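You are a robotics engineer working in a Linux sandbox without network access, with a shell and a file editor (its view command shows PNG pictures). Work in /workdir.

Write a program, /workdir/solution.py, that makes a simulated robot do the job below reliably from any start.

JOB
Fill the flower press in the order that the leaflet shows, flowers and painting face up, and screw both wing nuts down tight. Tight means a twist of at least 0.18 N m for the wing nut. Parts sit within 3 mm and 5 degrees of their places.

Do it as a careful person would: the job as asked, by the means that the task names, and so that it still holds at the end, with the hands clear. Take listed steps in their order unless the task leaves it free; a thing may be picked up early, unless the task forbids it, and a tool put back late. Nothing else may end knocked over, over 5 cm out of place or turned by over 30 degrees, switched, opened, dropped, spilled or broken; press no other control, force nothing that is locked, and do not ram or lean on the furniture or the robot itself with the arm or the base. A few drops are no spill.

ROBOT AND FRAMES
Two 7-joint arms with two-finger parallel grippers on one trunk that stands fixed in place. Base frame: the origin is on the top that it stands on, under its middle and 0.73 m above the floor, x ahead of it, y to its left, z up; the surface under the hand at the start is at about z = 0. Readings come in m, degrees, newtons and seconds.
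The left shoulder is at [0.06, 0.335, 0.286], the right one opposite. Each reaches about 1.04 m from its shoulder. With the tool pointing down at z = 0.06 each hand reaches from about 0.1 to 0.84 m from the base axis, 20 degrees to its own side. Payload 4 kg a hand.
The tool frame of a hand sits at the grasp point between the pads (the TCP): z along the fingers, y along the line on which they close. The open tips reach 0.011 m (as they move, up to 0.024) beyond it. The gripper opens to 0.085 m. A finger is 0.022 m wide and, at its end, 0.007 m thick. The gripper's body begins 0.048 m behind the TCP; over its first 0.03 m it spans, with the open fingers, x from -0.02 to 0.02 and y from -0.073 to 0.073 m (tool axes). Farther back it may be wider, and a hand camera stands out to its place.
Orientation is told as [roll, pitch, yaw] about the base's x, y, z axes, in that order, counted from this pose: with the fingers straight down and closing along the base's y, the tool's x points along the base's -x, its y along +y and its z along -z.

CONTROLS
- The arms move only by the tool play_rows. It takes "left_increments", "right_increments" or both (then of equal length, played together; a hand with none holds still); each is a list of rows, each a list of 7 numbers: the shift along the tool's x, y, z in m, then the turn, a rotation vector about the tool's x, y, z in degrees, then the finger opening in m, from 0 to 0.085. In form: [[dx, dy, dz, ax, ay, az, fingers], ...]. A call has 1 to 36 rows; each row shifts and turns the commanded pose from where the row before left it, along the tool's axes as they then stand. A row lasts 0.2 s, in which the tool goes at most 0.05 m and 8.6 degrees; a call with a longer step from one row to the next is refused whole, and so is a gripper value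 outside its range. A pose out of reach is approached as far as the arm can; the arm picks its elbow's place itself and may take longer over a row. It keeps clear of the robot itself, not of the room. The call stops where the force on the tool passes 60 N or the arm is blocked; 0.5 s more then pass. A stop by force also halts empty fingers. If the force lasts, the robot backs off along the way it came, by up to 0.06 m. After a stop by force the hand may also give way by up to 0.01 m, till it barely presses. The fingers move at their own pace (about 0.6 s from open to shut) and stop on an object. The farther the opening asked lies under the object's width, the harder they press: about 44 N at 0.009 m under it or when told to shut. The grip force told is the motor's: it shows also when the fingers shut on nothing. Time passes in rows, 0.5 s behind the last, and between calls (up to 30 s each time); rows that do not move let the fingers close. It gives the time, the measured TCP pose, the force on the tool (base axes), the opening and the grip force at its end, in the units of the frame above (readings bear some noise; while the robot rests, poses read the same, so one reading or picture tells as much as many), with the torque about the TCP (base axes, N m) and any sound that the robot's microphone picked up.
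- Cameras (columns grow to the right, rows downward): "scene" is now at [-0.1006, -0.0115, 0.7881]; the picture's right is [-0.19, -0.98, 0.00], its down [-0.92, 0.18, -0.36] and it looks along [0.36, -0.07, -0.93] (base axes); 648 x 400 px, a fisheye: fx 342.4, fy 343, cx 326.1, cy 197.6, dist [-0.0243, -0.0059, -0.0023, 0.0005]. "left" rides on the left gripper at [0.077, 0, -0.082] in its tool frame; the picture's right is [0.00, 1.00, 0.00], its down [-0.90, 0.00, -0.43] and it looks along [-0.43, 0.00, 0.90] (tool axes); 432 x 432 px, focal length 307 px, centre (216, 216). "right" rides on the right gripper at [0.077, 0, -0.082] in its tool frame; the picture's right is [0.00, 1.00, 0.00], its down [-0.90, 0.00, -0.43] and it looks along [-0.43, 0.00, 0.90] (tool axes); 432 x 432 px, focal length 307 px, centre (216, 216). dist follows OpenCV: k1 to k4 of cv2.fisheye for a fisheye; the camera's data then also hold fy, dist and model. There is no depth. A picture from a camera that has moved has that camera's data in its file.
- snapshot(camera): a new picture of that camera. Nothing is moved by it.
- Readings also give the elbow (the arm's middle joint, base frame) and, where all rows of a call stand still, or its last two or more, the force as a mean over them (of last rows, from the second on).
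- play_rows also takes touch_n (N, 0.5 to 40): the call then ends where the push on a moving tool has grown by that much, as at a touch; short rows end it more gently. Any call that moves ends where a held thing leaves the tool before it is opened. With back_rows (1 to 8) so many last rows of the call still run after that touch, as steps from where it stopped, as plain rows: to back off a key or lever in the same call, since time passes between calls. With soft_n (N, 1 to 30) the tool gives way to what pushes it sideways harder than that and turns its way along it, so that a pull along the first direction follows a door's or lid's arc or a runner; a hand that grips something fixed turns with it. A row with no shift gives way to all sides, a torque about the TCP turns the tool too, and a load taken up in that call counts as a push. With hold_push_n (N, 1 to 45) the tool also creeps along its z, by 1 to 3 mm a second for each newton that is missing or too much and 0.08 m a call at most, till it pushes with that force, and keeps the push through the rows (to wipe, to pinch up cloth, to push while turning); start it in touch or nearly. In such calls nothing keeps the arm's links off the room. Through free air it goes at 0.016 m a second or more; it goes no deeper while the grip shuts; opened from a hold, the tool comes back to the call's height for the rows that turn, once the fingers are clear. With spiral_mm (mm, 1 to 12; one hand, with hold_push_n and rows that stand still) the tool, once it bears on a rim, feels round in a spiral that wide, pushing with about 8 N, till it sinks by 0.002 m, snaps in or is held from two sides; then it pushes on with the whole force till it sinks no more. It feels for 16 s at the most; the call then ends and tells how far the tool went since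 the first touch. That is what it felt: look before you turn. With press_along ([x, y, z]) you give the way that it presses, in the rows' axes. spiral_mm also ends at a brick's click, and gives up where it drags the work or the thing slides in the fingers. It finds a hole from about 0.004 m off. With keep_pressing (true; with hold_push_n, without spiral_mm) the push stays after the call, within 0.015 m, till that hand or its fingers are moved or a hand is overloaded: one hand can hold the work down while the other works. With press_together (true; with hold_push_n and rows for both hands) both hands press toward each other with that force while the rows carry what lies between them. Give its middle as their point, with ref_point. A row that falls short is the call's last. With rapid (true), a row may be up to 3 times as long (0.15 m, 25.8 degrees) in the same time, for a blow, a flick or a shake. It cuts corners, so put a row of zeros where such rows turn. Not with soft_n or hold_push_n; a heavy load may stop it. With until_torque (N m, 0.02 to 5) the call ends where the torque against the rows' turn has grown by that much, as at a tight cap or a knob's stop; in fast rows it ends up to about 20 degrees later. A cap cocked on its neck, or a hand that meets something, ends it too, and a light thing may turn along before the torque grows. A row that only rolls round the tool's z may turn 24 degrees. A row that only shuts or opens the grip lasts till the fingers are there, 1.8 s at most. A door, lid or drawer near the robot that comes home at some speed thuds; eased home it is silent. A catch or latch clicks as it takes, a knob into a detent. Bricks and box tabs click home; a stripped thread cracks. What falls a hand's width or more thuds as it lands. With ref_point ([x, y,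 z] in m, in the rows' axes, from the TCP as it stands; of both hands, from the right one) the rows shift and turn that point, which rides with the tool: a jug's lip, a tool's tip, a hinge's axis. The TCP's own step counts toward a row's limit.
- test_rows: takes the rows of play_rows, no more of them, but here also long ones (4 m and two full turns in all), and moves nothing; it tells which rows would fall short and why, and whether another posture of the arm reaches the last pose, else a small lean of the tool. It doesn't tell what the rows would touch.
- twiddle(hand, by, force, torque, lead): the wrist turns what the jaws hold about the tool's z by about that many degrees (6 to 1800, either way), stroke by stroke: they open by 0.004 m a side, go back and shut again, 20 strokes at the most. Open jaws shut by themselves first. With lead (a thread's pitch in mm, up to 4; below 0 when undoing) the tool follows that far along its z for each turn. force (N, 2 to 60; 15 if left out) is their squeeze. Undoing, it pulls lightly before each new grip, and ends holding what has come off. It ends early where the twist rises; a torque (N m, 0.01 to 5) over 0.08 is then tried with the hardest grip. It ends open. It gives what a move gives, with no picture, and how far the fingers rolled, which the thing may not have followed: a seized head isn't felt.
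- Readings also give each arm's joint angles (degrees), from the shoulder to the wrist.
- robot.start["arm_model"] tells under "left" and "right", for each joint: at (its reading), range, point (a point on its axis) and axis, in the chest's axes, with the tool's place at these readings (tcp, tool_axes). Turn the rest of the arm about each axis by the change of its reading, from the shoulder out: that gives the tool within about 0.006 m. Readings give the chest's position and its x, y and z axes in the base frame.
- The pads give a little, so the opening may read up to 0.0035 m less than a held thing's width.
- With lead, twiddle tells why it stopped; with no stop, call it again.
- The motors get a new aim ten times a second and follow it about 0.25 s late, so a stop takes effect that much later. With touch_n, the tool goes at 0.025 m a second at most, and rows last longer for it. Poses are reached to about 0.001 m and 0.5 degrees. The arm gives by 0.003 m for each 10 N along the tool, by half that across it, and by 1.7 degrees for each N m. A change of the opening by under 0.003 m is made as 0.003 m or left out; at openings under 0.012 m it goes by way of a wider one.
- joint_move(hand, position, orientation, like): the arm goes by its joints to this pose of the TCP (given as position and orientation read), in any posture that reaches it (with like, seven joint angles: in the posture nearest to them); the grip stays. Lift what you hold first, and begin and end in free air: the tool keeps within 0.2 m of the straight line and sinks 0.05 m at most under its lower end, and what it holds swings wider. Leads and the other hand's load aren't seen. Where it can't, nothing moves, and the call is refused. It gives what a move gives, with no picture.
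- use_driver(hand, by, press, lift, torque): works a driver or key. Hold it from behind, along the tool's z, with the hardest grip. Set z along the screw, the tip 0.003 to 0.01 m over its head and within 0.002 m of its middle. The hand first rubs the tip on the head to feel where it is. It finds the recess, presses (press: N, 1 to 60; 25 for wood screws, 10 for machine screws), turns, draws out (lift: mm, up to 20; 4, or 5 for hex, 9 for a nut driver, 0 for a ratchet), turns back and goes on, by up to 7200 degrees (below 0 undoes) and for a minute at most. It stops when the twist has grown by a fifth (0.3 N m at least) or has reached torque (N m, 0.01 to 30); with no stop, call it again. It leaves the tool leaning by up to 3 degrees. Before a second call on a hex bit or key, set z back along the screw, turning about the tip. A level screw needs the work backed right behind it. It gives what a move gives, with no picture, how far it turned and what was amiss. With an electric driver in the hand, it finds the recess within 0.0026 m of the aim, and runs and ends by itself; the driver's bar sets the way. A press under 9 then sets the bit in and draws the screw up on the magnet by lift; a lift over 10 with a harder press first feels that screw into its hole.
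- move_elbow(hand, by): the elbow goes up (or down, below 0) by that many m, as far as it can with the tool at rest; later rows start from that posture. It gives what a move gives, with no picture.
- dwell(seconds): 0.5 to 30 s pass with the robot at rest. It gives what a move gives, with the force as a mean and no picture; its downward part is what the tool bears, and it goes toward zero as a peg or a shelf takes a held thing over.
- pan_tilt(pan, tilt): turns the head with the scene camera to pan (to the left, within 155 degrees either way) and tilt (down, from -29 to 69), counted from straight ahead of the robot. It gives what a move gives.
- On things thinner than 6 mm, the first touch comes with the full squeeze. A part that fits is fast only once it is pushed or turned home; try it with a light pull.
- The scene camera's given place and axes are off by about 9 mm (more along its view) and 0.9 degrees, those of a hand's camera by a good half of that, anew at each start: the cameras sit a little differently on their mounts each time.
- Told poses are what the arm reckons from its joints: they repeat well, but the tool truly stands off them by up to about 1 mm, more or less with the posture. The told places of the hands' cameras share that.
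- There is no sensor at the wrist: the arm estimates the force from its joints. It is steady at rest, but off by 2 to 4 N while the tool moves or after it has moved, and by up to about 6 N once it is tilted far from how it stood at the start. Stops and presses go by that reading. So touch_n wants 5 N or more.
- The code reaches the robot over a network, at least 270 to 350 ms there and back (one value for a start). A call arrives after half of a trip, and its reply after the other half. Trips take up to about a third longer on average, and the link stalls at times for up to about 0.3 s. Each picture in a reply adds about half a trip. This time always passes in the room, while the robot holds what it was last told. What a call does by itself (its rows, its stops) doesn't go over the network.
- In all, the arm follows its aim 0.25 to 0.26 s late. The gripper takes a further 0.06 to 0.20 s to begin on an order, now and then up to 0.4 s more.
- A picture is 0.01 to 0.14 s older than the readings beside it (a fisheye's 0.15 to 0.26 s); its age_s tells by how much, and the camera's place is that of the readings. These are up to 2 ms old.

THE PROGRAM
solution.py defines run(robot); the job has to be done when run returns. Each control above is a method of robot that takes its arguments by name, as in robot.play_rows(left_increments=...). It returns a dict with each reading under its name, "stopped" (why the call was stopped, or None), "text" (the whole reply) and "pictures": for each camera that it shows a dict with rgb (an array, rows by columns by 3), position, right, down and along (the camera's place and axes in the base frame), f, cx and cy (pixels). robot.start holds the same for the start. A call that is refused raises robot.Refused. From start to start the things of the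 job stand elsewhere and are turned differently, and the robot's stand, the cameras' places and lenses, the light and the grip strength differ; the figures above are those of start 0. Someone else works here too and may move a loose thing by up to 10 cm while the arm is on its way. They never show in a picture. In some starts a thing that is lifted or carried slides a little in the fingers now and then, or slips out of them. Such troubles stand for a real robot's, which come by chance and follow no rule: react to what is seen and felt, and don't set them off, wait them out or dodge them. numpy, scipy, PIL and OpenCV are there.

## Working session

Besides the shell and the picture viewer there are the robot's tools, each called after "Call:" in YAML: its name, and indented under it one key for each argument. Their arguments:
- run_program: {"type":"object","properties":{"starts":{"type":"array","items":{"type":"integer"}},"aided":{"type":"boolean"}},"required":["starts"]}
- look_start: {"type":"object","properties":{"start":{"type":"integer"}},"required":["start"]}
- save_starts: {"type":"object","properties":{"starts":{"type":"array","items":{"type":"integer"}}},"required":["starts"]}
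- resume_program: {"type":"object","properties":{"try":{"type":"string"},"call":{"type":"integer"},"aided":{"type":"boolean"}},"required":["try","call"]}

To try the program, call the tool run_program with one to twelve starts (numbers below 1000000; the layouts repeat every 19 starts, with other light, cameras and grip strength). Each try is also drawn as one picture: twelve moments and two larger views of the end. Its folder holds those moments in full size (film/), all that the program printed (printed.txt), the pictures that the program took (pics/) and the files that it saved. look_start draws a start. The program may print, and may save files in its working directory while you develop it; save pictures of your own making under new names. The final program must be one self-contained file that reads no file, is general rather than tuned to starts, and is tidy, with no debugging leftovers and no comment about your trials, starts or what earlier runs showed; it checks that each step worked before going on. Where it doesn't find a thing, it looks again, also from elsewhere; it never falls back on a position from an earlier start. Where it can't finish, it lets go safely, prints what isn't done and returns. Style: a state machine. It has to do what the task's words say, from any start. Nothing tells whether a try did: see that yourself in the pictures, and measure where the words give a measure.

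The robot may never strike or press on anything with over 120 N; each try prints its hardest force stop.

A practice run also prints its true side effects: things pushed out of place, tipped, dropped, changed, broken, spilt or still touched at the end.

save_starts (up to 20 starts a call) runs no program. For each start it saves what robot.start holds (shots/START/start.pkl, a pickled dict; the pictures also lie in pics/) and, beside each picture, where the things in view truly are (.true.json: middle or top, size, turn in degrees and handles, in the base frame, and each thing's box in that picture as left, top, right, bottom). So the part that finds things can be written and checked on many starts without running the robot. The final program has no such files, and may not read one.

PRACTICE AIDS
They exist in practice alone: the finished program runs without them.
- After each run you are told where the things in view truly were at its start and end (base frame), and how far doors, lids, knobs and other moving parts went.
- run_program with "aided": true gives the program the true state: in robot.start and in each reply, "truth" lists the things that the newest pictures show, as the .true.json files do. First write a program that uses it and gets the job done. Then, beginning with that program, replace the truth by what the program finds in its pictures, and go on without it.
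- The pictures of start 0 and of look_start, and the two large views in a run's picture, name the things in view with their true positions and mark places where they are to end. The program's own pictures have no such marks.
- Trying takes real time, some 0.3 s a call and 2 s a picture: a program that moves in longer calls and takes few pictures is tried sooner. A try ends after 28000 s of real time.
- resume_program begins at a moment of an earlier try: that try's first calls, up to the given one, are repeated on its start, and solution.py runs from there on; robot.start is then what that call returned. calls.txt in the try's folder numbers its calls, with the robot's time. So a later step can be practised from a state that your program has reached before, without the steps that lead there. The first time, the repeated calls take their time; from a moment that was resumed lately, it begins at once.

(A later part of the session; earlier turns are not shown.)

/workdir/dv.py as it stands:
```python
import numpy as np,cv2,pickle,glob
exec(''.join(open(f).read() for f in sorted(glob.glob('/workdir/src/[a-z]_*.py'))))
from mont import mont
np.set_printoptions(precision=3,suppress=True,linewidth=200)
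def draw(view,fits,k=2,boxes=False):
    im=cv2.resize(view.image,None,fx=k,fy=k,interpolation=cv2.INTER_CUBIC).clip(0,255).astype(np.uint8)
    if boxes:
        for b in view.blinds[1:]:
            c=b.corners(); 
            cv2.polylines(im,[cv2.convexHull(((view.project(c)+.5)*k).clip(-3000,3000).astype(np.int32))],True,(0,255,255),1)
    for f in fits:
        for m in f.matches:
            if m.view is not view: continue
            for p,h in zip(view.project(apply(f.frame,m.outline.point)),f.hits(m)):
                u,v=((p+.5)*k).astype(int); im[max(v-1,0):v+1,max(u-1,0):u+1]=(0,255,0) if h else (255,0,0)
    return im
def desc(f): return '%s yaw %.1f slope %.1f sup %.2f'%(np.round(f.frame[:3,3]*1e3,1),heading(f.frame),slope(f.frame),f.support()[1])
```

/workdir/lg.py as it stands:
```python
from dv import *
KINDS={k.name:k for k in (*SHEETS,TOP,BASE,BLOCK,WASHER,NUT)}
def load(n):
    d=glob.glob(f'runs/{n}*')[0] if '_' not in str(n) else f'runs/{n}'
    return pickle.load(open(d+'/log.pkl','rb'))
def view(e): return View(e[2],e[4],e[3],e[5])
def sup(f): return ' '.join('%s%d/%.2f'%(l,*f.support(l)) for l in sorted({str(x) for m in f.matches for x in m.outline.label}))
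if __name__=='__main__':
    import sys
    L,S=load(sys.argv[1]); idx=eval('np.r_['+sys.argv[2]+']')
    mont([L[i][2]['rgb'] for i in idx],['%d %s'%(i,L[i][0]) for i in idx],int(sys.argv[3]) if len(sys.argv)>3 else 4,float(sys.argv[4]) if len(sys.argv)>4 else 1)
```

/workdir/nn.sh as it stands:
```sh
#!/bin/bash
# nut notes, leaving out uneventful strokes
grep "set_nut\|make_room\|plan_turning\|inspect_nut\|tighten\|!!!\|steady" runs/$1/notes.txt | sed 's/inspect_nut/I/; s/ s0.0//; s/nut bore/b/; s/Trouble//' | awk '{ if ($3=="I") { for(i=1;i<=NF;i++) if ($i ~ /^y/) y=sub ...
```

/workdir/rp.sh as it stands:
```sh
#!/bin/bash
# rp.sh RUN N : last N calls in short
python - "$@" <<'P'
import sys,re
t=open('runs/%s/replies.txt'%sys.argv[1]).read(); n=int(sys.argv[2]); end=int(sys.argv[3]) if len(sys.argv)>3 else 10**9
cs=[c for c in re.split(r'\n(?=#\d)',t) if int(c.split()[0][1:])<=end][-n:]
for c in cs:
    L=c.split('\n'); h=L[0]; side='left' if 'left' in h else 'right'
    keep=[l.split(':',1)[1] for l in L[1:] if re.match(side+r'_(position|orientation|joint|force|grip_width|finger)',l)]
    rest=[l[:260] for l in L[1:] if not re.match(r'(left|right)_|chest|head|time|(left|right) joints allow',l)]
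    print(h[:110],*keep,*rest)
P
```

Call:
run_program:
  starts: [6,10,1,16,3,0]

```text
start 6: the program ran to its end; ended at 1712 s after 861 calls; force stops 0; side effects: none; picture: runs/041_start6/film.png
truly, at the start (base frame, m): flower press base middle [0.228, -0.224, 0.034], turned -15.0 degrees; daisy blotter middle [0.19, 0.049, 0.018], turned 0.0 degrees; corrugated pad middle [0.303, -0.345, 0.018], turned 4.0 degrees; fern blotter middle [0.189, 0.209, 0.018], turned 0.0 degrees; corrugated pad middle [0.309, -0.425, 0.018], turned 4.0 degrees; pansy blotter middle [0.19, -0.031, 0.018], turned 0.0 degrees; corrugated pad middle [0.314, -0.505, 0.018], turned 4.0 degrees; poppy blotter middle [0.189, 0.129, 0.018], turned 0.0 degrees; corrugated pad middle [0.32, -0.584, 0.018], turned 4.0 degrees; painted top board middle [0.412, -0.105, 0.006], turned 139.0 degrees; steel washer middle [0.47, 0.009, 0.022], turned 89.0 degrees; steel washer middle [0.464, -0.303, 0.022], turned 95.0 degrees; wing nut middle [0.471, 0.069, 0.03], turned 89.0 degrees; wing nut middle [0.469, -0.363, 0.03], turned 95.0 degrees; peg block middle [0.47, 0.039, 0.013], turned -91.0 degrees; peg block middle [0.466, -0.333, 0.013], turned -85.0 degrees
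truly, at the end (base frame, m): flower press base middle [0.247, -0.196, 0.034], turned -52.0 degrees; daisy blotter middle [0.248, -0.196, 0.017], turned 128.0 degrees; corrugated pad middle [0.248, -0.195, 0.035], turned -52.0 degrees; fern blotter middle [0.248, -0.196, 0.024], turned 128.0 degrees; pansy blotter middle [0.247, -0.196, 0.031], turned 128.0 degrees; corrugated pad middle [0.248, -0.195, 0.021], turned -52.0 degrees; painted top board middle [0.247, -0.196, 0.049], turned 129.0 degrees; steel washer middle [0.285, -0.245, 0.056], turned 39.0 degrees; wing nut middle [0.286, -0.245, 0.066], turned -87.0 degrees; teal painting smock middle [0.499, 0.683, 0.024], its own corners (two of the hem, then the upper outer ends) [[0.512, 0.779, 0.005], [0.587, 0.597, 0.003], [0.523, 0.64, 0.008], [0.444, 0.678, 0.003]], the middle of its top edge [0.564, 0.707, 0.001], 20% lying open; rim ring middle [0.363, -0.775, 0.007], turned -90.0 degrees; drying rest middle [0.312, -0.465, 0.008], turned -86.0 degrees; picture card middle [0.348, -0.92, 0.055], turned -90.0 degrees; picture card middle [0.398, -0.92, 0.055], turned -90.0 degrees; peg block middle [0.466, -0.332, 0.013], turned -85.0 degrees; spindle knob middle [0.263, -0.94, 0.012], turned 90.0 degrees
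leave_nut: the left arm doesn't reach its goal
pinch_wings: the fingers have missed the nut's wings
The press is filled and both wing nuts are tight.

start 10: the program did not end by itself; ended at 9525 s after 8187 calls; force stops 0; side effects: press base is still touched; press nut1 is still touched; picture: runs/041_start10/film.png
truly, at the start (base frame, m): flower press base middle [0.178, 0.185, 0.034], turned 152.0 degrees; daisy blotter middle [0.239, 0.457, 0.018], turned -15.0 degrees; corrugated pad middle [0.252, 0.044, 0.018], turned -24.0 degrees; fern blotter middle [0.281, 0.611, 0.018], turned -15.0 degrees; corrugated pad middle [0.219, -0.029, 0.018], turned -24.0 degrees; pansy blotter middle [0.218, 0.38, 0.018], turned -15.0 degrees; corrugated pad middle [0.186, -0.102, 0.018], turned -24.0 degrees; poppy blotter middle [0.26, 0.534, 0.018], turned -15.0 degrees; corrugated pad middle [0.154, -0.175, 0.018], turned -24.0 degrees; painted top board middle [0.393, 0.232, 0.006], turned 22.0 degrees; steel washer middle [0.412, 0.457, 0.022], turned 92.0 degrees; steel washer middle [0.387, 0.022, 0.022], turned 77.0 degrees; wing nut middle [0.41, 0.517, 0.03], turned 92.0 degrees; wing nut middle [0.373, -0.036, 0.03], turned 77.0 degrees; peg block middle [0.38, -0.007, 0.013], turned -103.0 degrees; drying rest middle [0.203, -0.065, 0.008], turned -114.0 degrees
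truly, at the end (base frame, m): flower press base middle [0.189, 0.174, 0.034], turned 140.0 degrees; daisy blotter middle [0.189, 0.174, 0.017], turned -41.0 degrees; fern blotter middle [0.188, 0.174, 0.024], turned -41.0 degrees; corrugated pad middle [0.189, 0.174, 0.021], turned 139.0 degrees; corrugated pad middle [0.188, 0.174, 0.028], turned -41.0 degrees; painted top board middle [0.189, 0.175, 0.049], turned -40.0 degrees; steel washer middle [0.235, 0.134, 0.056], turned -3.0 degrees; steel washer middle [0.141, 0.215, 0.056], turned -100.0 degrees; wing nut middle [0.142, 0.214, 0.066], turned -41.0 degrees; peg block middle [0.38, -0.007, 0.013], turned -103.0 degrees; drying rest middle [0.203, -0.065, 0.008], turned -114.0 degrees; drying rest middle [0.25, 0.496, 0.008], turned -105.0 degrees; leaflet middle [0.612, 0.232, 0.133], turned -91.0 degrees

start 1: the program ran to its end; ended at 582 s after 345 calls; force stops 0; side effects: none; picture: runs/041_start1/film.png
truly, at the start (base frame, m): flower press base middle [0.209, 0.277, 0.034], turned -157.0 degrees; daisy blotter middle [0.259, 0.472, 0.018], turned 15.0 degrees; corrugated pad middle [0.241, 0.071, 0.018], turned -18.0 degrees; fern blotter middle [0.219, 0.627, 0.018], turned 15.0 degrees; corrugated pad middle [0.216, -0.005, 0.018], turned -18.0 degrees; pansy blotter middle [0.279, 0.395, 0.018], turned 15.0 degrees; corrugated pad middle [0.192, -0.081, 0.018], turned -18.0 degrees; poppy blotter middle [0.239, 0.55, 0.018], turned 15.0 degrees; corrugated pad middle [0.168, -0.157, 0.018], turned -18.0 degrees; painted top board middle [0.425, 0.205, 0.006], turned 98.0 degrees; steel washer middle [0.451, 0.398, 0.022], turned 88.0 degrees; steel washer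 middle [0.44, -0.032, 0.022], turned 67.0 degrees; wing nut middle [0.454, 0.458, 0.03], turned 88.0 degrees; wing nut middle [0.417, -0.088, 0.03], turned 67.0 degrees; peg block middle [0.428, -0.06, 0.013], turned -113.0 degrees; drying rest middle [0.204, -0.043, 0.008], turned -108.0 degrees
truly, at the end (base frame, m): flower press base middle [0.21, 0.278, 0.034], turned -157.0 degrees; daisy blotter middle [0.211, 0.277, 0.017], turned 23.0 degrees; corrugated pad middle [0.21, 0.277, 0.028], turned 23.0 degrees; fern blotter middle [0.21, 0.277, 0.024], turned 23.0 degrees; corrugated pad middle [0.21, 0.277, 0.021], turned 23.0 degrees; pansy blotter middle [0.211, 0.278, 0.031], turned 23.0 degrees; corrugated pad middle [0.21, 0.278, 0.034], turned 23.0 degrees; poppy blotter middle [0.211, 0.278, 0.038], turned 23.0 degrees; corrugated pad middle [0.211, 0.277, 0.041], turned -157.0 degrees; painted top board middle [0.21, 0.278, 0.049], turned 23.0 degrees; steel washer middle [0.451, 0.398, 0.022], turned 88.0 degrees; picture card middle [0.348, -0.6, 0.055], turned -90.0 degrees; picture card middle [0.398, -0.6, 0.055], turned -90.0 degrees; picture card middle [0.348, -0.52, 0.055], turned -90.0 degrees; picture card middle [0.398, -0.52, 0.055], turned -90.0 degrees; card rack middle [0.373, -0.56, 0.015], turned -90.0 degrees
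carry_ring: the bolt can't be looked at
carry_ring: the bolt can't be looked at
carry_ring: the bolt can't be looked at
carry_ring: the bolt can't be looked at
carry_ring: the bolt can't be looked at
carry_ring: the bolt can't be looked at
carry_ring: the bolt can't be looked at
Not done: washer, washer, wing nut, wing nut

start 16: the program ran to its end; ended at 1438 s after 764 calls; force stops 0; side effects: none; picture: runs/041_start16/film.png
truly, at the start (base frame, m): flower press base middle [0.211, 0.244, 0.034], turned -157.0 degrees; daisy blotter middle [0.234, 0.438, 0.018], turned 3.0 degrees; corrugated pad middle [0.145, -0.016, 0.018], turned 25.0 degrees; fern blotter middle [0.224, 0.597, 0.018], turned 3.0 degrees; corrugated pad middle [0.179, -0.089, 0.018], turned 25.0 degrees; pansy blotter middle [0.238, 0.358, 0.018], turned 3.0 degrees; corrugated pad middle [0.213, -0.161, 0.018], turned 25.0 degrees; poppy blotter middle [0.229, 0.518, 0.018], turned 3.0 degrees; corrugated pad middle [0.247, -0.234, 0.018], turned 25.0 degrees; painted top board middle [0.401, 0.162, 0.006], turned 104.0 degrees; steel washer middle [0.4, 0.405, 0.022], turned 52.0 degrees; steel washer middle [0.467, 0.007, 0.022], turned 68.0 degrees; wing nut middle [0.437, 0.452, 0.03], turned 52.0 degrees; wing nut middle [0.445, -0.048, 0.03], turned 68.0 degrees; peg block middle [0.456, -0.02, 0.013], turned -112.0 degrees; peg block middle [0.418, 0.428, 0.013], turned -128.0 degrees
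truly, at the end (base frame, m): flower press base middle [0.356, 0.293, 0.034], turned 151.0 degrees; painted top board middle [0.355, 0.294, 0.049], turned -27.0 degrees; steel washer middle [0.301, 0.323, 0.056], turned -57.0 degrees; steel washer middle [0.41, 0.263, 0.056], turned 64.0 degrees; wing nut middle [0.301, 0.323, 0.065], turned -3.0 degrees; wing nut middle [0.41, 0.263, 0.071], turned 144.0 degrees; picture card middle [0.348, -0.65, 0.055], turned -90.0 degrees; picture card middle [0.348, -0.57, 0.055], turned -90.0 degrees; picture card middle [0.398, -0.65, 0.055], turned -90.0 degrees; picture card middle [0.398, -0.57, 0.055], turned -90.0 degrees; card rack middle [0.373, -0.61, 0.015], turned -90.0 degrees; spindle knob middle [0.263, -0.59, 0.012], turned 90.0 degrees; drying rest middle [0.23, 0.479, 0.008], turned -87.0 degrees; zoetrope foot middle [0.313, -0.8, 0.041], turned -90.0 degrees; rim ring middle [0.363, -0.425, 0.007], turned -90.0 degrees; peg block middle [0.418, 0.428, 0.013], turned -128.0 degrees
carry: the right arm doesn't reach its goal
inspect_nut: the nut has come off its bolt
carry_ring: the wing nut can't be made out in the fingers
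recover: the part has slipped out of the fingers
approach: the wing nut isn't where it was
approach: the wing nut isn't where it was
approach: the wing nut isn't where it was
approach: the wing nut isn't where it was
Not done: wing nut

start 3: the program ran to its end; ended at 1530 s after 809 calls; force stops 0; side effects: none; picture: runs/041_start3/film.png
truly, at the start (base frame, m): flower press base middle [0.2, 0.195, 0.034], turned 128.0 degrees; daisy blotter middle [0.266, 0.425, 0.018], turned -7.0 degrees; corrugated pad middle [0.268, -0.032, 0.018], turned -15.0 degrees; fern blotter middle [0.284, 0.584, 0.018], turned -7.0 degrees; corrugated pad middle [0.247, -0.11, 0.018], turned -15.0 degrees; pansy blotter middle [0.256, 0.345, 0.018], turned -7.0 degrees; corrugated pad middle [0.226, -0.187, 0.018], turned -15.0 degrees; poppy blotter middle [0.275, 0.504, 0.018], turned -7.0 degrees; corrugated pad middle [0.206, -0.264, 0.018], turned -15.0 degrees; painted top board middle [0.382, 0.15, 0.006], turned -47.0 degrees; steel washer middle [0.424, 0.371, 0.022], turned 100.0 degrees; steel washer middle [0.422, -0.027, 0.022], turned 106.0 degrees; wing nut middle [0.413, 0.43, 0.03], turned 100.0 degrees; wing nut middle [0.439, -0.084, 0.03], turned 106.0 degrees; peg block middle [0.431, -0.056, 0.013], turned -74.0 degrees; peg block middle [0.418, 0.4, 0.013], turned -80.0 degrees
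truly, at the end (base frame, m): flower press base middle [0.194, 0.162, 0.034], turned 65.0 degrees; daisy blotter middle [0.194, 0.163, 0.017], turned -115.0 degrees; fern blotter middle [0.194, 0.162, 0.024], turned -115.0 degrees; corrugated pad middle [0.194, 0.163, 0.021], turned -115.0 degrees; pansy blotter middle [0.194, 0.163, 0.031], turned -115.0 degrees; corrugated pad middle [0.194, 0.163, 0.028], turned -115.0 degrees; corrugated pad middle [0.194, 0.163, 0.035], turned -115.0 degrees; painted top board middle [0.194, 0.164, 0.049], turned -115.0 degrees; steel washer middle [0.167, 0.106, 0.056], turned -21.0 degrees; wing nut middle [0.167, 0.106, 0.066], turned 27.0 degrees; picture card middle [0.348, -0.65, 0.055], turned -90.0 degrees; picture card middle [0.298, -0.65, 0.055], turned -90.0 degrees; picture card middle [0.348, -0.57, 0.055], turned -90.0 degrees; picture card middle [0.298, -0.57, 0.055], turned -90.0 degrees; card rack middle [0.323, -0.61, 0.015], turned -90.0 degrees; spindle knob middle [0.213, -0.59, 0.012], turned 90.0 degrees
inspect_nut: the press isn't where it was
pinch_wings: the fingers have missed the nut's wings
The press is filled and both wing nuts are tight.

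start 0: the program ran to its end; ended at 1451 s after 764 calls; force stops 0; side effects: none; picture: runs/041_start0/film.png
truly, at the start (base frame, m): flower press base middle [0.294, -0.053, 0.034], turned 75.0 degrees; daisy blotter middle [0.222, 0.18, 0.018], turned -10.0 degrees; corrugated pad middle [0.246, -0.199, 0.018], turned -5.0 degrees; fern blotter middle [0.249, 0.337, 0.018], turned -10.0 degrees; corrugated pad middle [0.239, -0.279, 0.018], turned -5.0 degrees; pansy blotter middle [0.208, 0.101, 0.018], turned -10.0 degrees; corrugated pad middle [0.232, -0.358, 0.018], turned -5.0 degrees; poppy blotter middle [0.235, 0.258, 0.018], turned -10.0 degrees; corrugated pad middle [0.225, -0.438, 0.018], turned -5.0 degrees; painted top board middle [0.425, -0.031, 0.006], turned 93.0 degrees; steel washer middle [0.377, 0.096, 0.022], turned 107.0 degrees; steel washer middle [0.362, -0.328, 0.022], turned 124.0 degrees; wing nut middle [0.359, 0.153, 0.03], turned 107.0 degrees; wing nut middle [0.395, -0.378, 0.03], turned 124.0 degrees; peg block middle [0.368, 0.125, 0.013], turned -73.0 degrees; leaflet middle [0.62, -0.113, 0.133], turned -88.0 degrees
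truly, at the end (base frame, m): flower press base middle [0.296, -0.056, 0.034], turned 62.0 degrees; daisy blotter middle [0.296, -0.057, 0.017], turned 63.0 degrees; fern blotter middle [0.295, -0.057, 0.024], turned 62.0 degrees; corrugated pad middle [0.295, -0.057, 0.021], turned -117.0 degrees; pansy blotter middle [0.295, -0.057, 0.031], turned 62.0 degrees; corrugated pad middle [0.296, -0.057, 0.028], turned -117.0 degrees; corrugated pad middle [0.295, -0.056, 0.035], turned 62.0 degrees; painted top board middle [0.295, -0.057, 0.049], turned 63.0 degrees; steel washer middle [0.326, -0.001, 0.056], turned 94.0 degrees; steel washer middle [0.267, -0.111, 0.056], turned 153.0 degrees; wing nut middle [0.325, -0.001, 0.065], turned -130.0 degrees; wing nut middle [0.267, -0.111, 0.066], turned 6.0 degrees; rim ring middle [0.363, -0.675, 0.007], turned -90.0 degrees; picture card middle [0.398, -0.82, 0.055], turned -90.0 degrees; teal painting smock middle [0.499, 0.783, 0.024], its own corners (two of the hem, then the upper outer ends) [[0.512, 0.879, 0.005], [0.587, 0.697, 0.003], [0.523, 0.74, 0.008], [0.444, 0.778, 0.003]], the middle of its top edge [0.564, 0.807, 0.001], 20% lying open; spindle knob middle [0.263, -0.84, 0.012], turned 90.0 degrees
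The press is filled and both wing nuts are tight.
```

```bash
cd /workdir; ls runs/041_start10 | head; ls runs/041_start10/pics | wc -l; sed -n '400,402p;520,560p' runs/041_start10/calls.txt | cut -c1-150; tail -12 runs/041_start10/calls.txt | cut -c1-150; for s in 6 16 3 0; do echo == $s; ./nn.sh 041_start$s 170; done
```

```text
calls.txt
film
film.png
pics
printed.txt
solution.py
300
400 669.5 s play_rows
401 671.1 s play_rows
402 673.1 s play_rows
520 932.5 s snapshot
521 935.5 s play_rows
522 937.1 s play_rows
523 938.7 s play_rows
524 940.1 s play_rows
525 942.0 s play_rows
526 943.8 s play_rows
527 945.7 s play_rows
528 947.5 s play_rows
529 949.4 s play_rows
530 951.2 s play_rows
531 953.0 s play_rows
532 954.5 s play_rows
533 956.8 s play_rows
534 958.1 s play_rows
535 959.5 s play_rows
536 959.8 s snapshot
537 966.2 s play_rows
538 966.5 s snapshot
539 969.5 s play_rows
540 971.1 s play_rows
541 972.7 s play_rows
542 974.1 s play_rows
543 976.0 s play_rows
544 977.9 s play_rows
545 979.7 s play_rows
546 981.5 s play_rows
547 983.4 s play_rows
548 985.3 s play_rows
549 987.0 s play_rows
550 988.6 s play_rows
551 990.4 s play_rows
552 991.8 s play_rows
553 993.2 s play_rows
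554 993.5 s snapshot
555 999.8 s play_rows
556 1000.1 s snapshot
557 1003.2 s play_rows
558 1004.8 s play_rows
559 1006.4 s play_rows
560 1007.9 s play_rows
8176 9512.4 s play_rows
8177 9513.5 s play_rows
8178 9514.6 s play_rows
8179 9515.7 s play_rows
8180 9516.9 s play_rows
8181 9518.0 s play_rows
8182 9519.1 s play_rows
8183 9520.2 s play_rows
8184 9521.4 s play_rows
8185 9522.5 s play_rows
8186 9523.6 s play_rows
8187 9524.7 s play_rows
== 6
682 c381 set_nut [109:110] gap 6.5 hold [-7.3 -0.4 15.1] y0.4 s21.2 bore24/0.75 rim28/0.89
686 c383 make_room [110:110] [ 228.3 -224.    15.9] y164.1
706 c389 plan_turning [110:110] left span 195 j7 100
713 c392 I [110:112] [ 226.5 -225.1   16. ] y164.5 gap 6.5
723 c397 steady_press [112:112] [  0.29  -0.3    0.05 -80.    50.     0.  ]
747 c408 I [112:114] [ 226.6 -225.1   16. ] y164.5 gap 6.2
1020 c530 tighten [134:134] idle 0.02 0:-.08 10:-.03 25:-.08 25:.04 25:-.03 25:.02 25:.12 25:-.06 20:.24 -6:.01 w0.0028
1083 c563 tighten [138:138] idle 0.02 0:-.16 10:.11 25:-.04 25:.04 25:.01 25:.52 10:.57 -6:.57 w0.0092
1092 c569 I [138:140] [ 229.1 -225.6   16. ] y161.8 gap -0.1
1137 c596 set_nut [148:149] gap 6.5 hold [ 3.1  0.  14. ] y179.8 s6.4 bore24/0.67 rim26/0.96
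1140 c598 make_room [149:149] [ 228. -227.   16.] y162.0
1158 c603 plan_turning [149:149] right span 195 j7 -65
1165 c606 I [149:151] [ 229.6 -226.    16. ] y162.0 gap 6.5
1181 c612 steady_press [151:151] [  0.17  -0.15   0.05 120.    50.     0.  ]
1205 c623 I [151:153] [ 229.6 -225.9   16. ] y162.1 gap 6.4
1519 c769 tighten [175:175] idle 0.10 0:.24 10:.16 25:.27 25:.26 25:.11 25:.28 10:.31 10:.18 10:.18 25:.13 15:.39 -6:.09 w0.0032
1553 c787 tighten [177:177] idle 0.10 0:.21 10:.19 25:.25 25:.09 25:.13 25:.08 25:.07 25:.15 20:.33 -6:.22 w0.0032
1564 c793 I [177:179] [ 229.7 -222.    16. ] y160.8 gap -0.1
1577 c800 tighten [179:179] idle 0.10 0:.31 10:.25 25:.72 10:.89 -6:.69 w0.0129
!!! leave_nut: ("the left arm doesn't reach its goal")
1613 c817 plan_turning [181:181] right span 195 j7 -34
1620 c820 I [181:183] [ 229.7 -222.4   16. ] y160.9 gap -0.2
1633 c825 steady_press [183:183] [ 0.18 -0.14  0.05 80.   50.   -0.  ]
!!! pinch_wings: ("the fingers have missed the nut's wings")
1658 c835 plan_turning [183:183] right span 195 j7 -38
1665 c838 I [183:185] [ 247.8 -197.    16. ] y130.8 gap -0.2
1676 c843 steady_press [185:185] [ 0.24 -0.1   0.05 80.   50.   -0.  ]
1689 c850 tighten [185:185] idle 0.10 0:.18 10:.63 10:.72 10:.77 -6:.73 w0.0113
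1698 c856 I [185:187] [ 247.4 -196.7   16. ] y128.9 gap -0.3
== 16
!!! carry: ("the right arm doesn't reach its goal")
649 c374 set_nut [108:109] gap 6.5 hold [-10.7  -0.1  15.7] y-0.3 s27.9 bore24/0.88 rim28/0.93
656 c377 make_room [109:109] [242.9 257.2  16. ] y22.4
677 c384 plan_turning [109:109] right span 195 j7 -69
684 c387 I [109:111] [242.4 257.1  16. ] y23.0 gap 6.5
695 c392 steady_press [111:111] [  0.34   0.24   0.06 160.   -20.    25.  ]
719 c403 I [111:113] [242.3 256.9  16. ] y22.5 gap 6.3
1041 c551 I [135:137] [241.9 255.6  16. ] y15.3 gap 0.3
1063 c563 tighten [137:137] idle 0.20 0:.15 10:.16 25:.15 25:.23 25:.20 25:.26 25:.24 25:.68 10:.85 -6:.72 w0.0043
1114 c594 set_nut [146:147] gap 6.5 hold [ 3.3 -0.1 14. ] y-179.7 s8.4 bore24/0.88 rim26/1.00
1118 c596 make_room [147:147] [241.7 254.1  16.1] y14.7
1134 c601 plan_turning [147:147] left span 195 j7 102
1141 c604 I [147:149] [241.3 254.1  16. ] y14.8 gap 6.5
1141 c604 steady_press [149:149] NO STOP
!!! I: Lost('the nut has come off its bolt')
1167 c615 I [149:151] ?TypeError("'NoneType' object is not subscriptable")
!!! carry_ring: ("the wing nut can't be made out in the fingers")
!!! recover: Lost('the part has slipped out of the fingers')
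!!! approach: ("the wing nut isn't where it was")
!!! approach: ("the wing nut isn't where it was")
!!! approach: ("the wing nut isn't where it was")
!!! approach: ("the wing nut isn't where it was")
== 3
596 c367 set_nut [111:112] gap 6.5 hold [ 3.6 -0.5 13.4] y-180.0 s6.4 bore24/0.71 rim26/0.88
601 c370 make_room [112:112] [215.5 175.3  16.3] y-52.0
613 c374 plan_turning [112:112] right span 195 j7 -31
619 c377 I [112:114] [215.9 176.2  16. ] y-51.5 gap 6.5
619 c377 steady_press [114:114] NO STOP
645 c388 I [114:116] [215.8 176.5  16. ] y-51.7 gap 6.2
898 c505 I [134:136] [212.  175.5  16. ] y-52.6 gap 1.2
929 c522 I [136:138] [210.1 175.4  16. ] y-54.5 gap 0.7
952 c535 tighten [138:138] idle -0.03 0:-.11 10:-.04 25:-.18 25:-.01 25:.12 25:.00 25:.15 25:.37 10:.37 10:.48 -6:-.15 w0.0056
965 c542 I [138:140] [178.8 167.2  16. ] y-83.8 gap 0.2
1007 c564 set_nut [146:147] gap 6.5 hold [-2.7  0.  14.8] y0.1 s7.7 bore24/0.79 rim26/0.88
1010 c566 make_room [147:147] [178.5 167.   15.8] y-83.9
1029 c571 plan_turning [147:147] right span 195 j7 -65
1036 c574 I [147:149] [178.  167.1  16. ] y-84.0 gap 6.5
1046 c579 steady_press [149:149] [ 0.22  0.26  0.05 60.   50.   -0.  ]
1069 c590 I [149:151] [178.6 167.4  16. ] y-83.9 gap 6.3
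1379 c737 I [173:175] [177.1 164.8  16. ] y-88.6 gap 0.3
1399 c748 tighten [175:175] idle -0.03 0:-.20 10:-.10 25:-.06 25:-.18 25:-.09 25:-.05 25:-.03 25:.75 -6:.65 w0.0080
!!! I: PressMoved("the press isn't where it was")
1411 c755 I [175:177] [177.1 164.8  16. ] y-88.6 gap -0.2
1434 c766 plan_turning [178:178] right span 195 j7 -60
1441 c769 I [178:180] [172.6 166.7  16. ] y-91.8 gap -0.2
1450 c774 steady_press [180:180] [ 0.23  0.25  0.05 60.   50.   -0.  ]
!!! pinch_wings: ("the fingers have missed the nut's wings")
1474 c784 plan_turning [180:180] right span 195 j7 -58
1481 c787 I [180:182] [192.7 161.9  16. ] y-111.9 gap -0.2
1491 c792 steady_press [182:182] [ 0.27  0.22  0.05 40.   50.    0.  ]
1504 c798 tighten [182:182] idle -0.03 0:-.10 10:.61 8:.67 -6:.67 w0.0056
1515 c804 I [182:184] [193.6 162.8  16. ] y-114.8 gap -0.2
== 0
588 c360 set_nut [109:110] gap 6.5 hold [-1.6 -0.2 14.7] y0.0 s7.0 bore24/0.71 rim26/0.92
592 c362 make_room [110:110] [295.  -54.2  15.9] y74.6
600 c365 plan_turning [110:110] right span 195 j7 -52
607 c368 I [110:112] [295.4 -54.1  16. ] y74.5 gap 6.5
619 c373 steady_press [112:112] [ 0.37  0.02  0.05 60.   50.   -0.  ]
642 c384 I [112:114] [295.4 -54.1  16. ] y74.6 gap 6.3
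955 c528 I [136:138] [294.7 -56.6  16. ] y68.5 gap 0.3
976 c539 tighten [138:138] idle -0.06 0:.02 10:-.07 25:.00 25:.02 25:-.10 25:-.05 25:-.10 25:.78 -6:-.02 w0.0032
1031 c572 set_nut [147:148] gap 6.5 hold [ 2.3 -0.1 14.3] y-179.9 s7.3 bore24/0.75 rim26/0.85
1035 c574 make_room [148:148] [294.7 -57.3  16.1] y68.1
1046 c577 plan_turning [148:148] left span 195 j7 122
1052 c580 I [148:150] [295.  -57.4  16. ] y68.1 gap 6.5
1066 c585 steady_press [150:150] [  0.22  -0.11   0.06  80.     0.   -35.  ]
1090 c596 I [150:152] [295.3 -57.1  16. ] y67.7 gap 6.2
1405 c742 I [174:176] [295.  -56.1  16. ] y64.3 gap 0.2
1423 c752 tighten [176:176] idle -0.06 0:-.01 10:-.03 25:-.02 25:-.10 25:.02 25:-.04 25:.81 -6:.57 w0.0036
```

```bash
cd /workdir && grep -n "while" src/*.py; grep "carry_ring test_rows" -A1 runs/041_start1/replies.txt | grep -v "^--\|^#" | cut -c1-260 | head -20 | awk 'NR%2==1'; grep "plan \[\|take" runs/041_start1/notes.txt | tail -2; ./rp.sh 041_start1 4 304 | cut -c1-200; ./rp.sh 041_start16 14 616 | cut -c1-260; python lg.py 041_start16 146:154 4 .9
```

```text
src/d_arm.py:197:        """Turns clockwise while it pushes down with this force; gives the torque against the turn."""
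src/e_plan.py:56:    """Points round the room that a hand takes up while it turns this nut."""
src/f_job.py:34:        while state and self.troubles < TRIES_PER_STEP + 3:
src/f_job.py:586:        while self.stroke_left > 3 and not self.turning.tight:
right hand would fall short: row 19, 20, 21 (row 19: the arm would meet the robot's body; short by 0.056 m and 0.0 degrees; another posture of the arm reaches the last pose)
right hand would fall short: row 19, 20, 21 (row 19: the arm would meet the robot's body; short by 0.057 m and 0.0 degrees; another posture of the arm reaches the last pose)
right hand would fall short: row 19, 20, 21 (row 19: the arm would meet the robot's body; short by 0.057 m and 0.0 degrees; another posture of the arm reaches the last pose)
right hand would fall short: row 19, 20, 21 (row 19: the arm would meet the robot's body; short by 0.057 m and 0.0 degrees; another posture of the arm reaches the last pose)
542 c318 plan [88:88] washer [440.2 -31.1  23.1] y67.2 s0.0 right pitch 0 cost 1.2
557 c325 take [89:90] w 0.0229 f 17.5 hold [ 0.1 -0.2 13.3] y-89.8 s0.4
#299 line_up play_rows {'right_increments': 5}  [0.2085, 0.2773, 0.0938]  [0.2, 8.2, -156.8]  [-0.9, 1.0, -0.5]  0.0561  18.5  [101.1, 56.9, 47.2, 69.5, -36.0, 63.2, -32.8]
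#301 thread play_rows {'right_increments': 5, 'touch_n': 6.0}  [0.2079, 0.2776, 0.0742]  [0.2, 8.2, -156.8]  [-0.1, 1.6, -0.5]  0.0561  18.7  [100.9, 58.3, 46.2, 70.4, -36.6, 60.9, -32.5]
#303 lay_down play_rows {'right_increments': 3, 'touch_n': 6.0}  [0.2079, 0.2771, 0.0674]  [0.2, 8.2, -156.8]  [0.1, 1.0, -0.7]  0.0561  18.3  [100.8, 58.7, 45.9, 70.7, -36.8, 60.2, -32.4]
#304 lay_down play_rows {'right_increments': 2}  [0.2079, 0.2772, 0.0676]  [0.2, 8.2, -156.8]  [-0.1, 1.2, 0.1]  0.0704  0.1  [100.8, 58.7, 45.9, 70.7, -36.8, 60.1, -32.4]
#599 plan_turning test_rows {'left_increments': 26} every row is in reach
#600 plan_turning play_rows {'left_increments': 14}  [0.3031, 0.2696, 0.1113]  [-0.2, -0.2, 130.0]  [0.8, -1.5, 1.0]  0.034  0.1  [-3.6, 14.8, -20.8, 136.8, 11.0, 29.8, 23.8]
#601 plan_turning play_rows {'left_increments': 14}  [0.303, 0.2699, 0.109]  [0.0, -0.2, 32.5]  [0.5, -0.9, 1.9]  0.034  0.2  [-24.4, 20.2, -47.0, 136.7, 28.5, 32.3, 102.0]
#603 inspect_nut play_rows {'left_increments': 27}  [0.3021, 0.2697, 0.1091]  [-0.2, 0.0, -147.8]  [0.9, -0.9, 1.8]  0.034  0.1  [14.6, 13.7, 0.8, 137.7, -0.1, 28.7, -45.8]
#605 pinch_wings play_rows {'left_increments': 6}  [0.301, 0.2696, 0.0978]  [-0.2, 0.0, -165.2]  [1.5, -0.3, 1.8]  0.034  0.1  [11.4, 15.8, -3.1, 138.7, 2.4, 25.7, -31.4]
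#606 pinch_wings play_rows {'left_increments': 2}  [0.301, 0.2698, 0.0978]  [-0.2, 0.0, -165.2]  [1.6, 0.5, 1.7]  0.0027  27.9  [11.4, 15.7, -3.1, 138.7, 2.4, 25.7, -31.4]
#607 run_down play_rows {'left_increments': 4, 'hold_push_n': 10}  [0.301, 0.2698, 0.0978]  [-0.2, 0.0, -165.2]  [0.0, 0.5, 10.5]  0.0027  28.4  [11.4, 15.8, -3.1, 138.7, 2.4, 25.7, -31.4]
#608 run_down play_rows {'left_increments': 7, 'hold_push_n': 10}  [0.3016, 0.2709, 0.0976]  [-0.3, -0.1, 113.8]  [2.5, 0.5, 6.8]  0.0027  28.1  [-7.3, 17.7, -25.6, 138.3, 17.8, 26.5, 33.0]
#609 run_down play_rows {'left_increments': 7, 'hold_push_n': 10}  [0.3034, 0.2702, 0.0974]  [0.1, -0.3, 32.6]  [1.9, 1.1, 10.3]  0.0027  28.4  [-24.5, 23.6, -48.7, 137.5, 35.9, 31.4, 94.0]
#610 end_stroke play_rows {'left_increments': 4, 'hold_push_n': 2}  [0.3013, 0.2698, 0.0973]  [0.2, -0.2, 32.6]  [2.5, -0.9, 1.0]  0.0027  28.0  [-24.5, 23.5, -48.9, 137.7, 35.8, 31.5, 94.0]
#611 end_stroke play_rows {'left_increments': 2}  [0.3013, 0.2698, 0.0972]  [0.2, -0.2, 32.6]  [0.9, -1.0, 1.1]  0.034  0.0  [-24.5, 23.5, -48.9, 137.7, 35.8, 31.5, 94.0]
#612 end_stroke play_rows {'left_increments': 3}  [0.3008, 0.2697, 0.1074]  [-0.2, 0.1, 32.5]  [0.0, -2.0, -0.4]  0.034  0.0  [-28.2, 22.1, -52.3, 136.9, 32.5, 33.3, 97.6]
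#614 inspect_nut play_rows {'left_increments': 27}  [0.3013, 0.2695, 0.1079]  [-0.1, 0.0, -147.9]  [1.5, -0.9, 0.1]  0.034  0.0  [11.5, 13.9, -2.8, 137.8, 1.6, 28.4, -47.7]
#616 recover play_rows {'left_increments': 2}  [0.3013, 0.2696, 0.1078]  [-0.1, 0.0, -147.9]  [1.5, -0.8, 0.2]  0.0459  0.1  [11.5, 13.9, -2.8, 137.8, 1.6, 28.4, -47.7]
```

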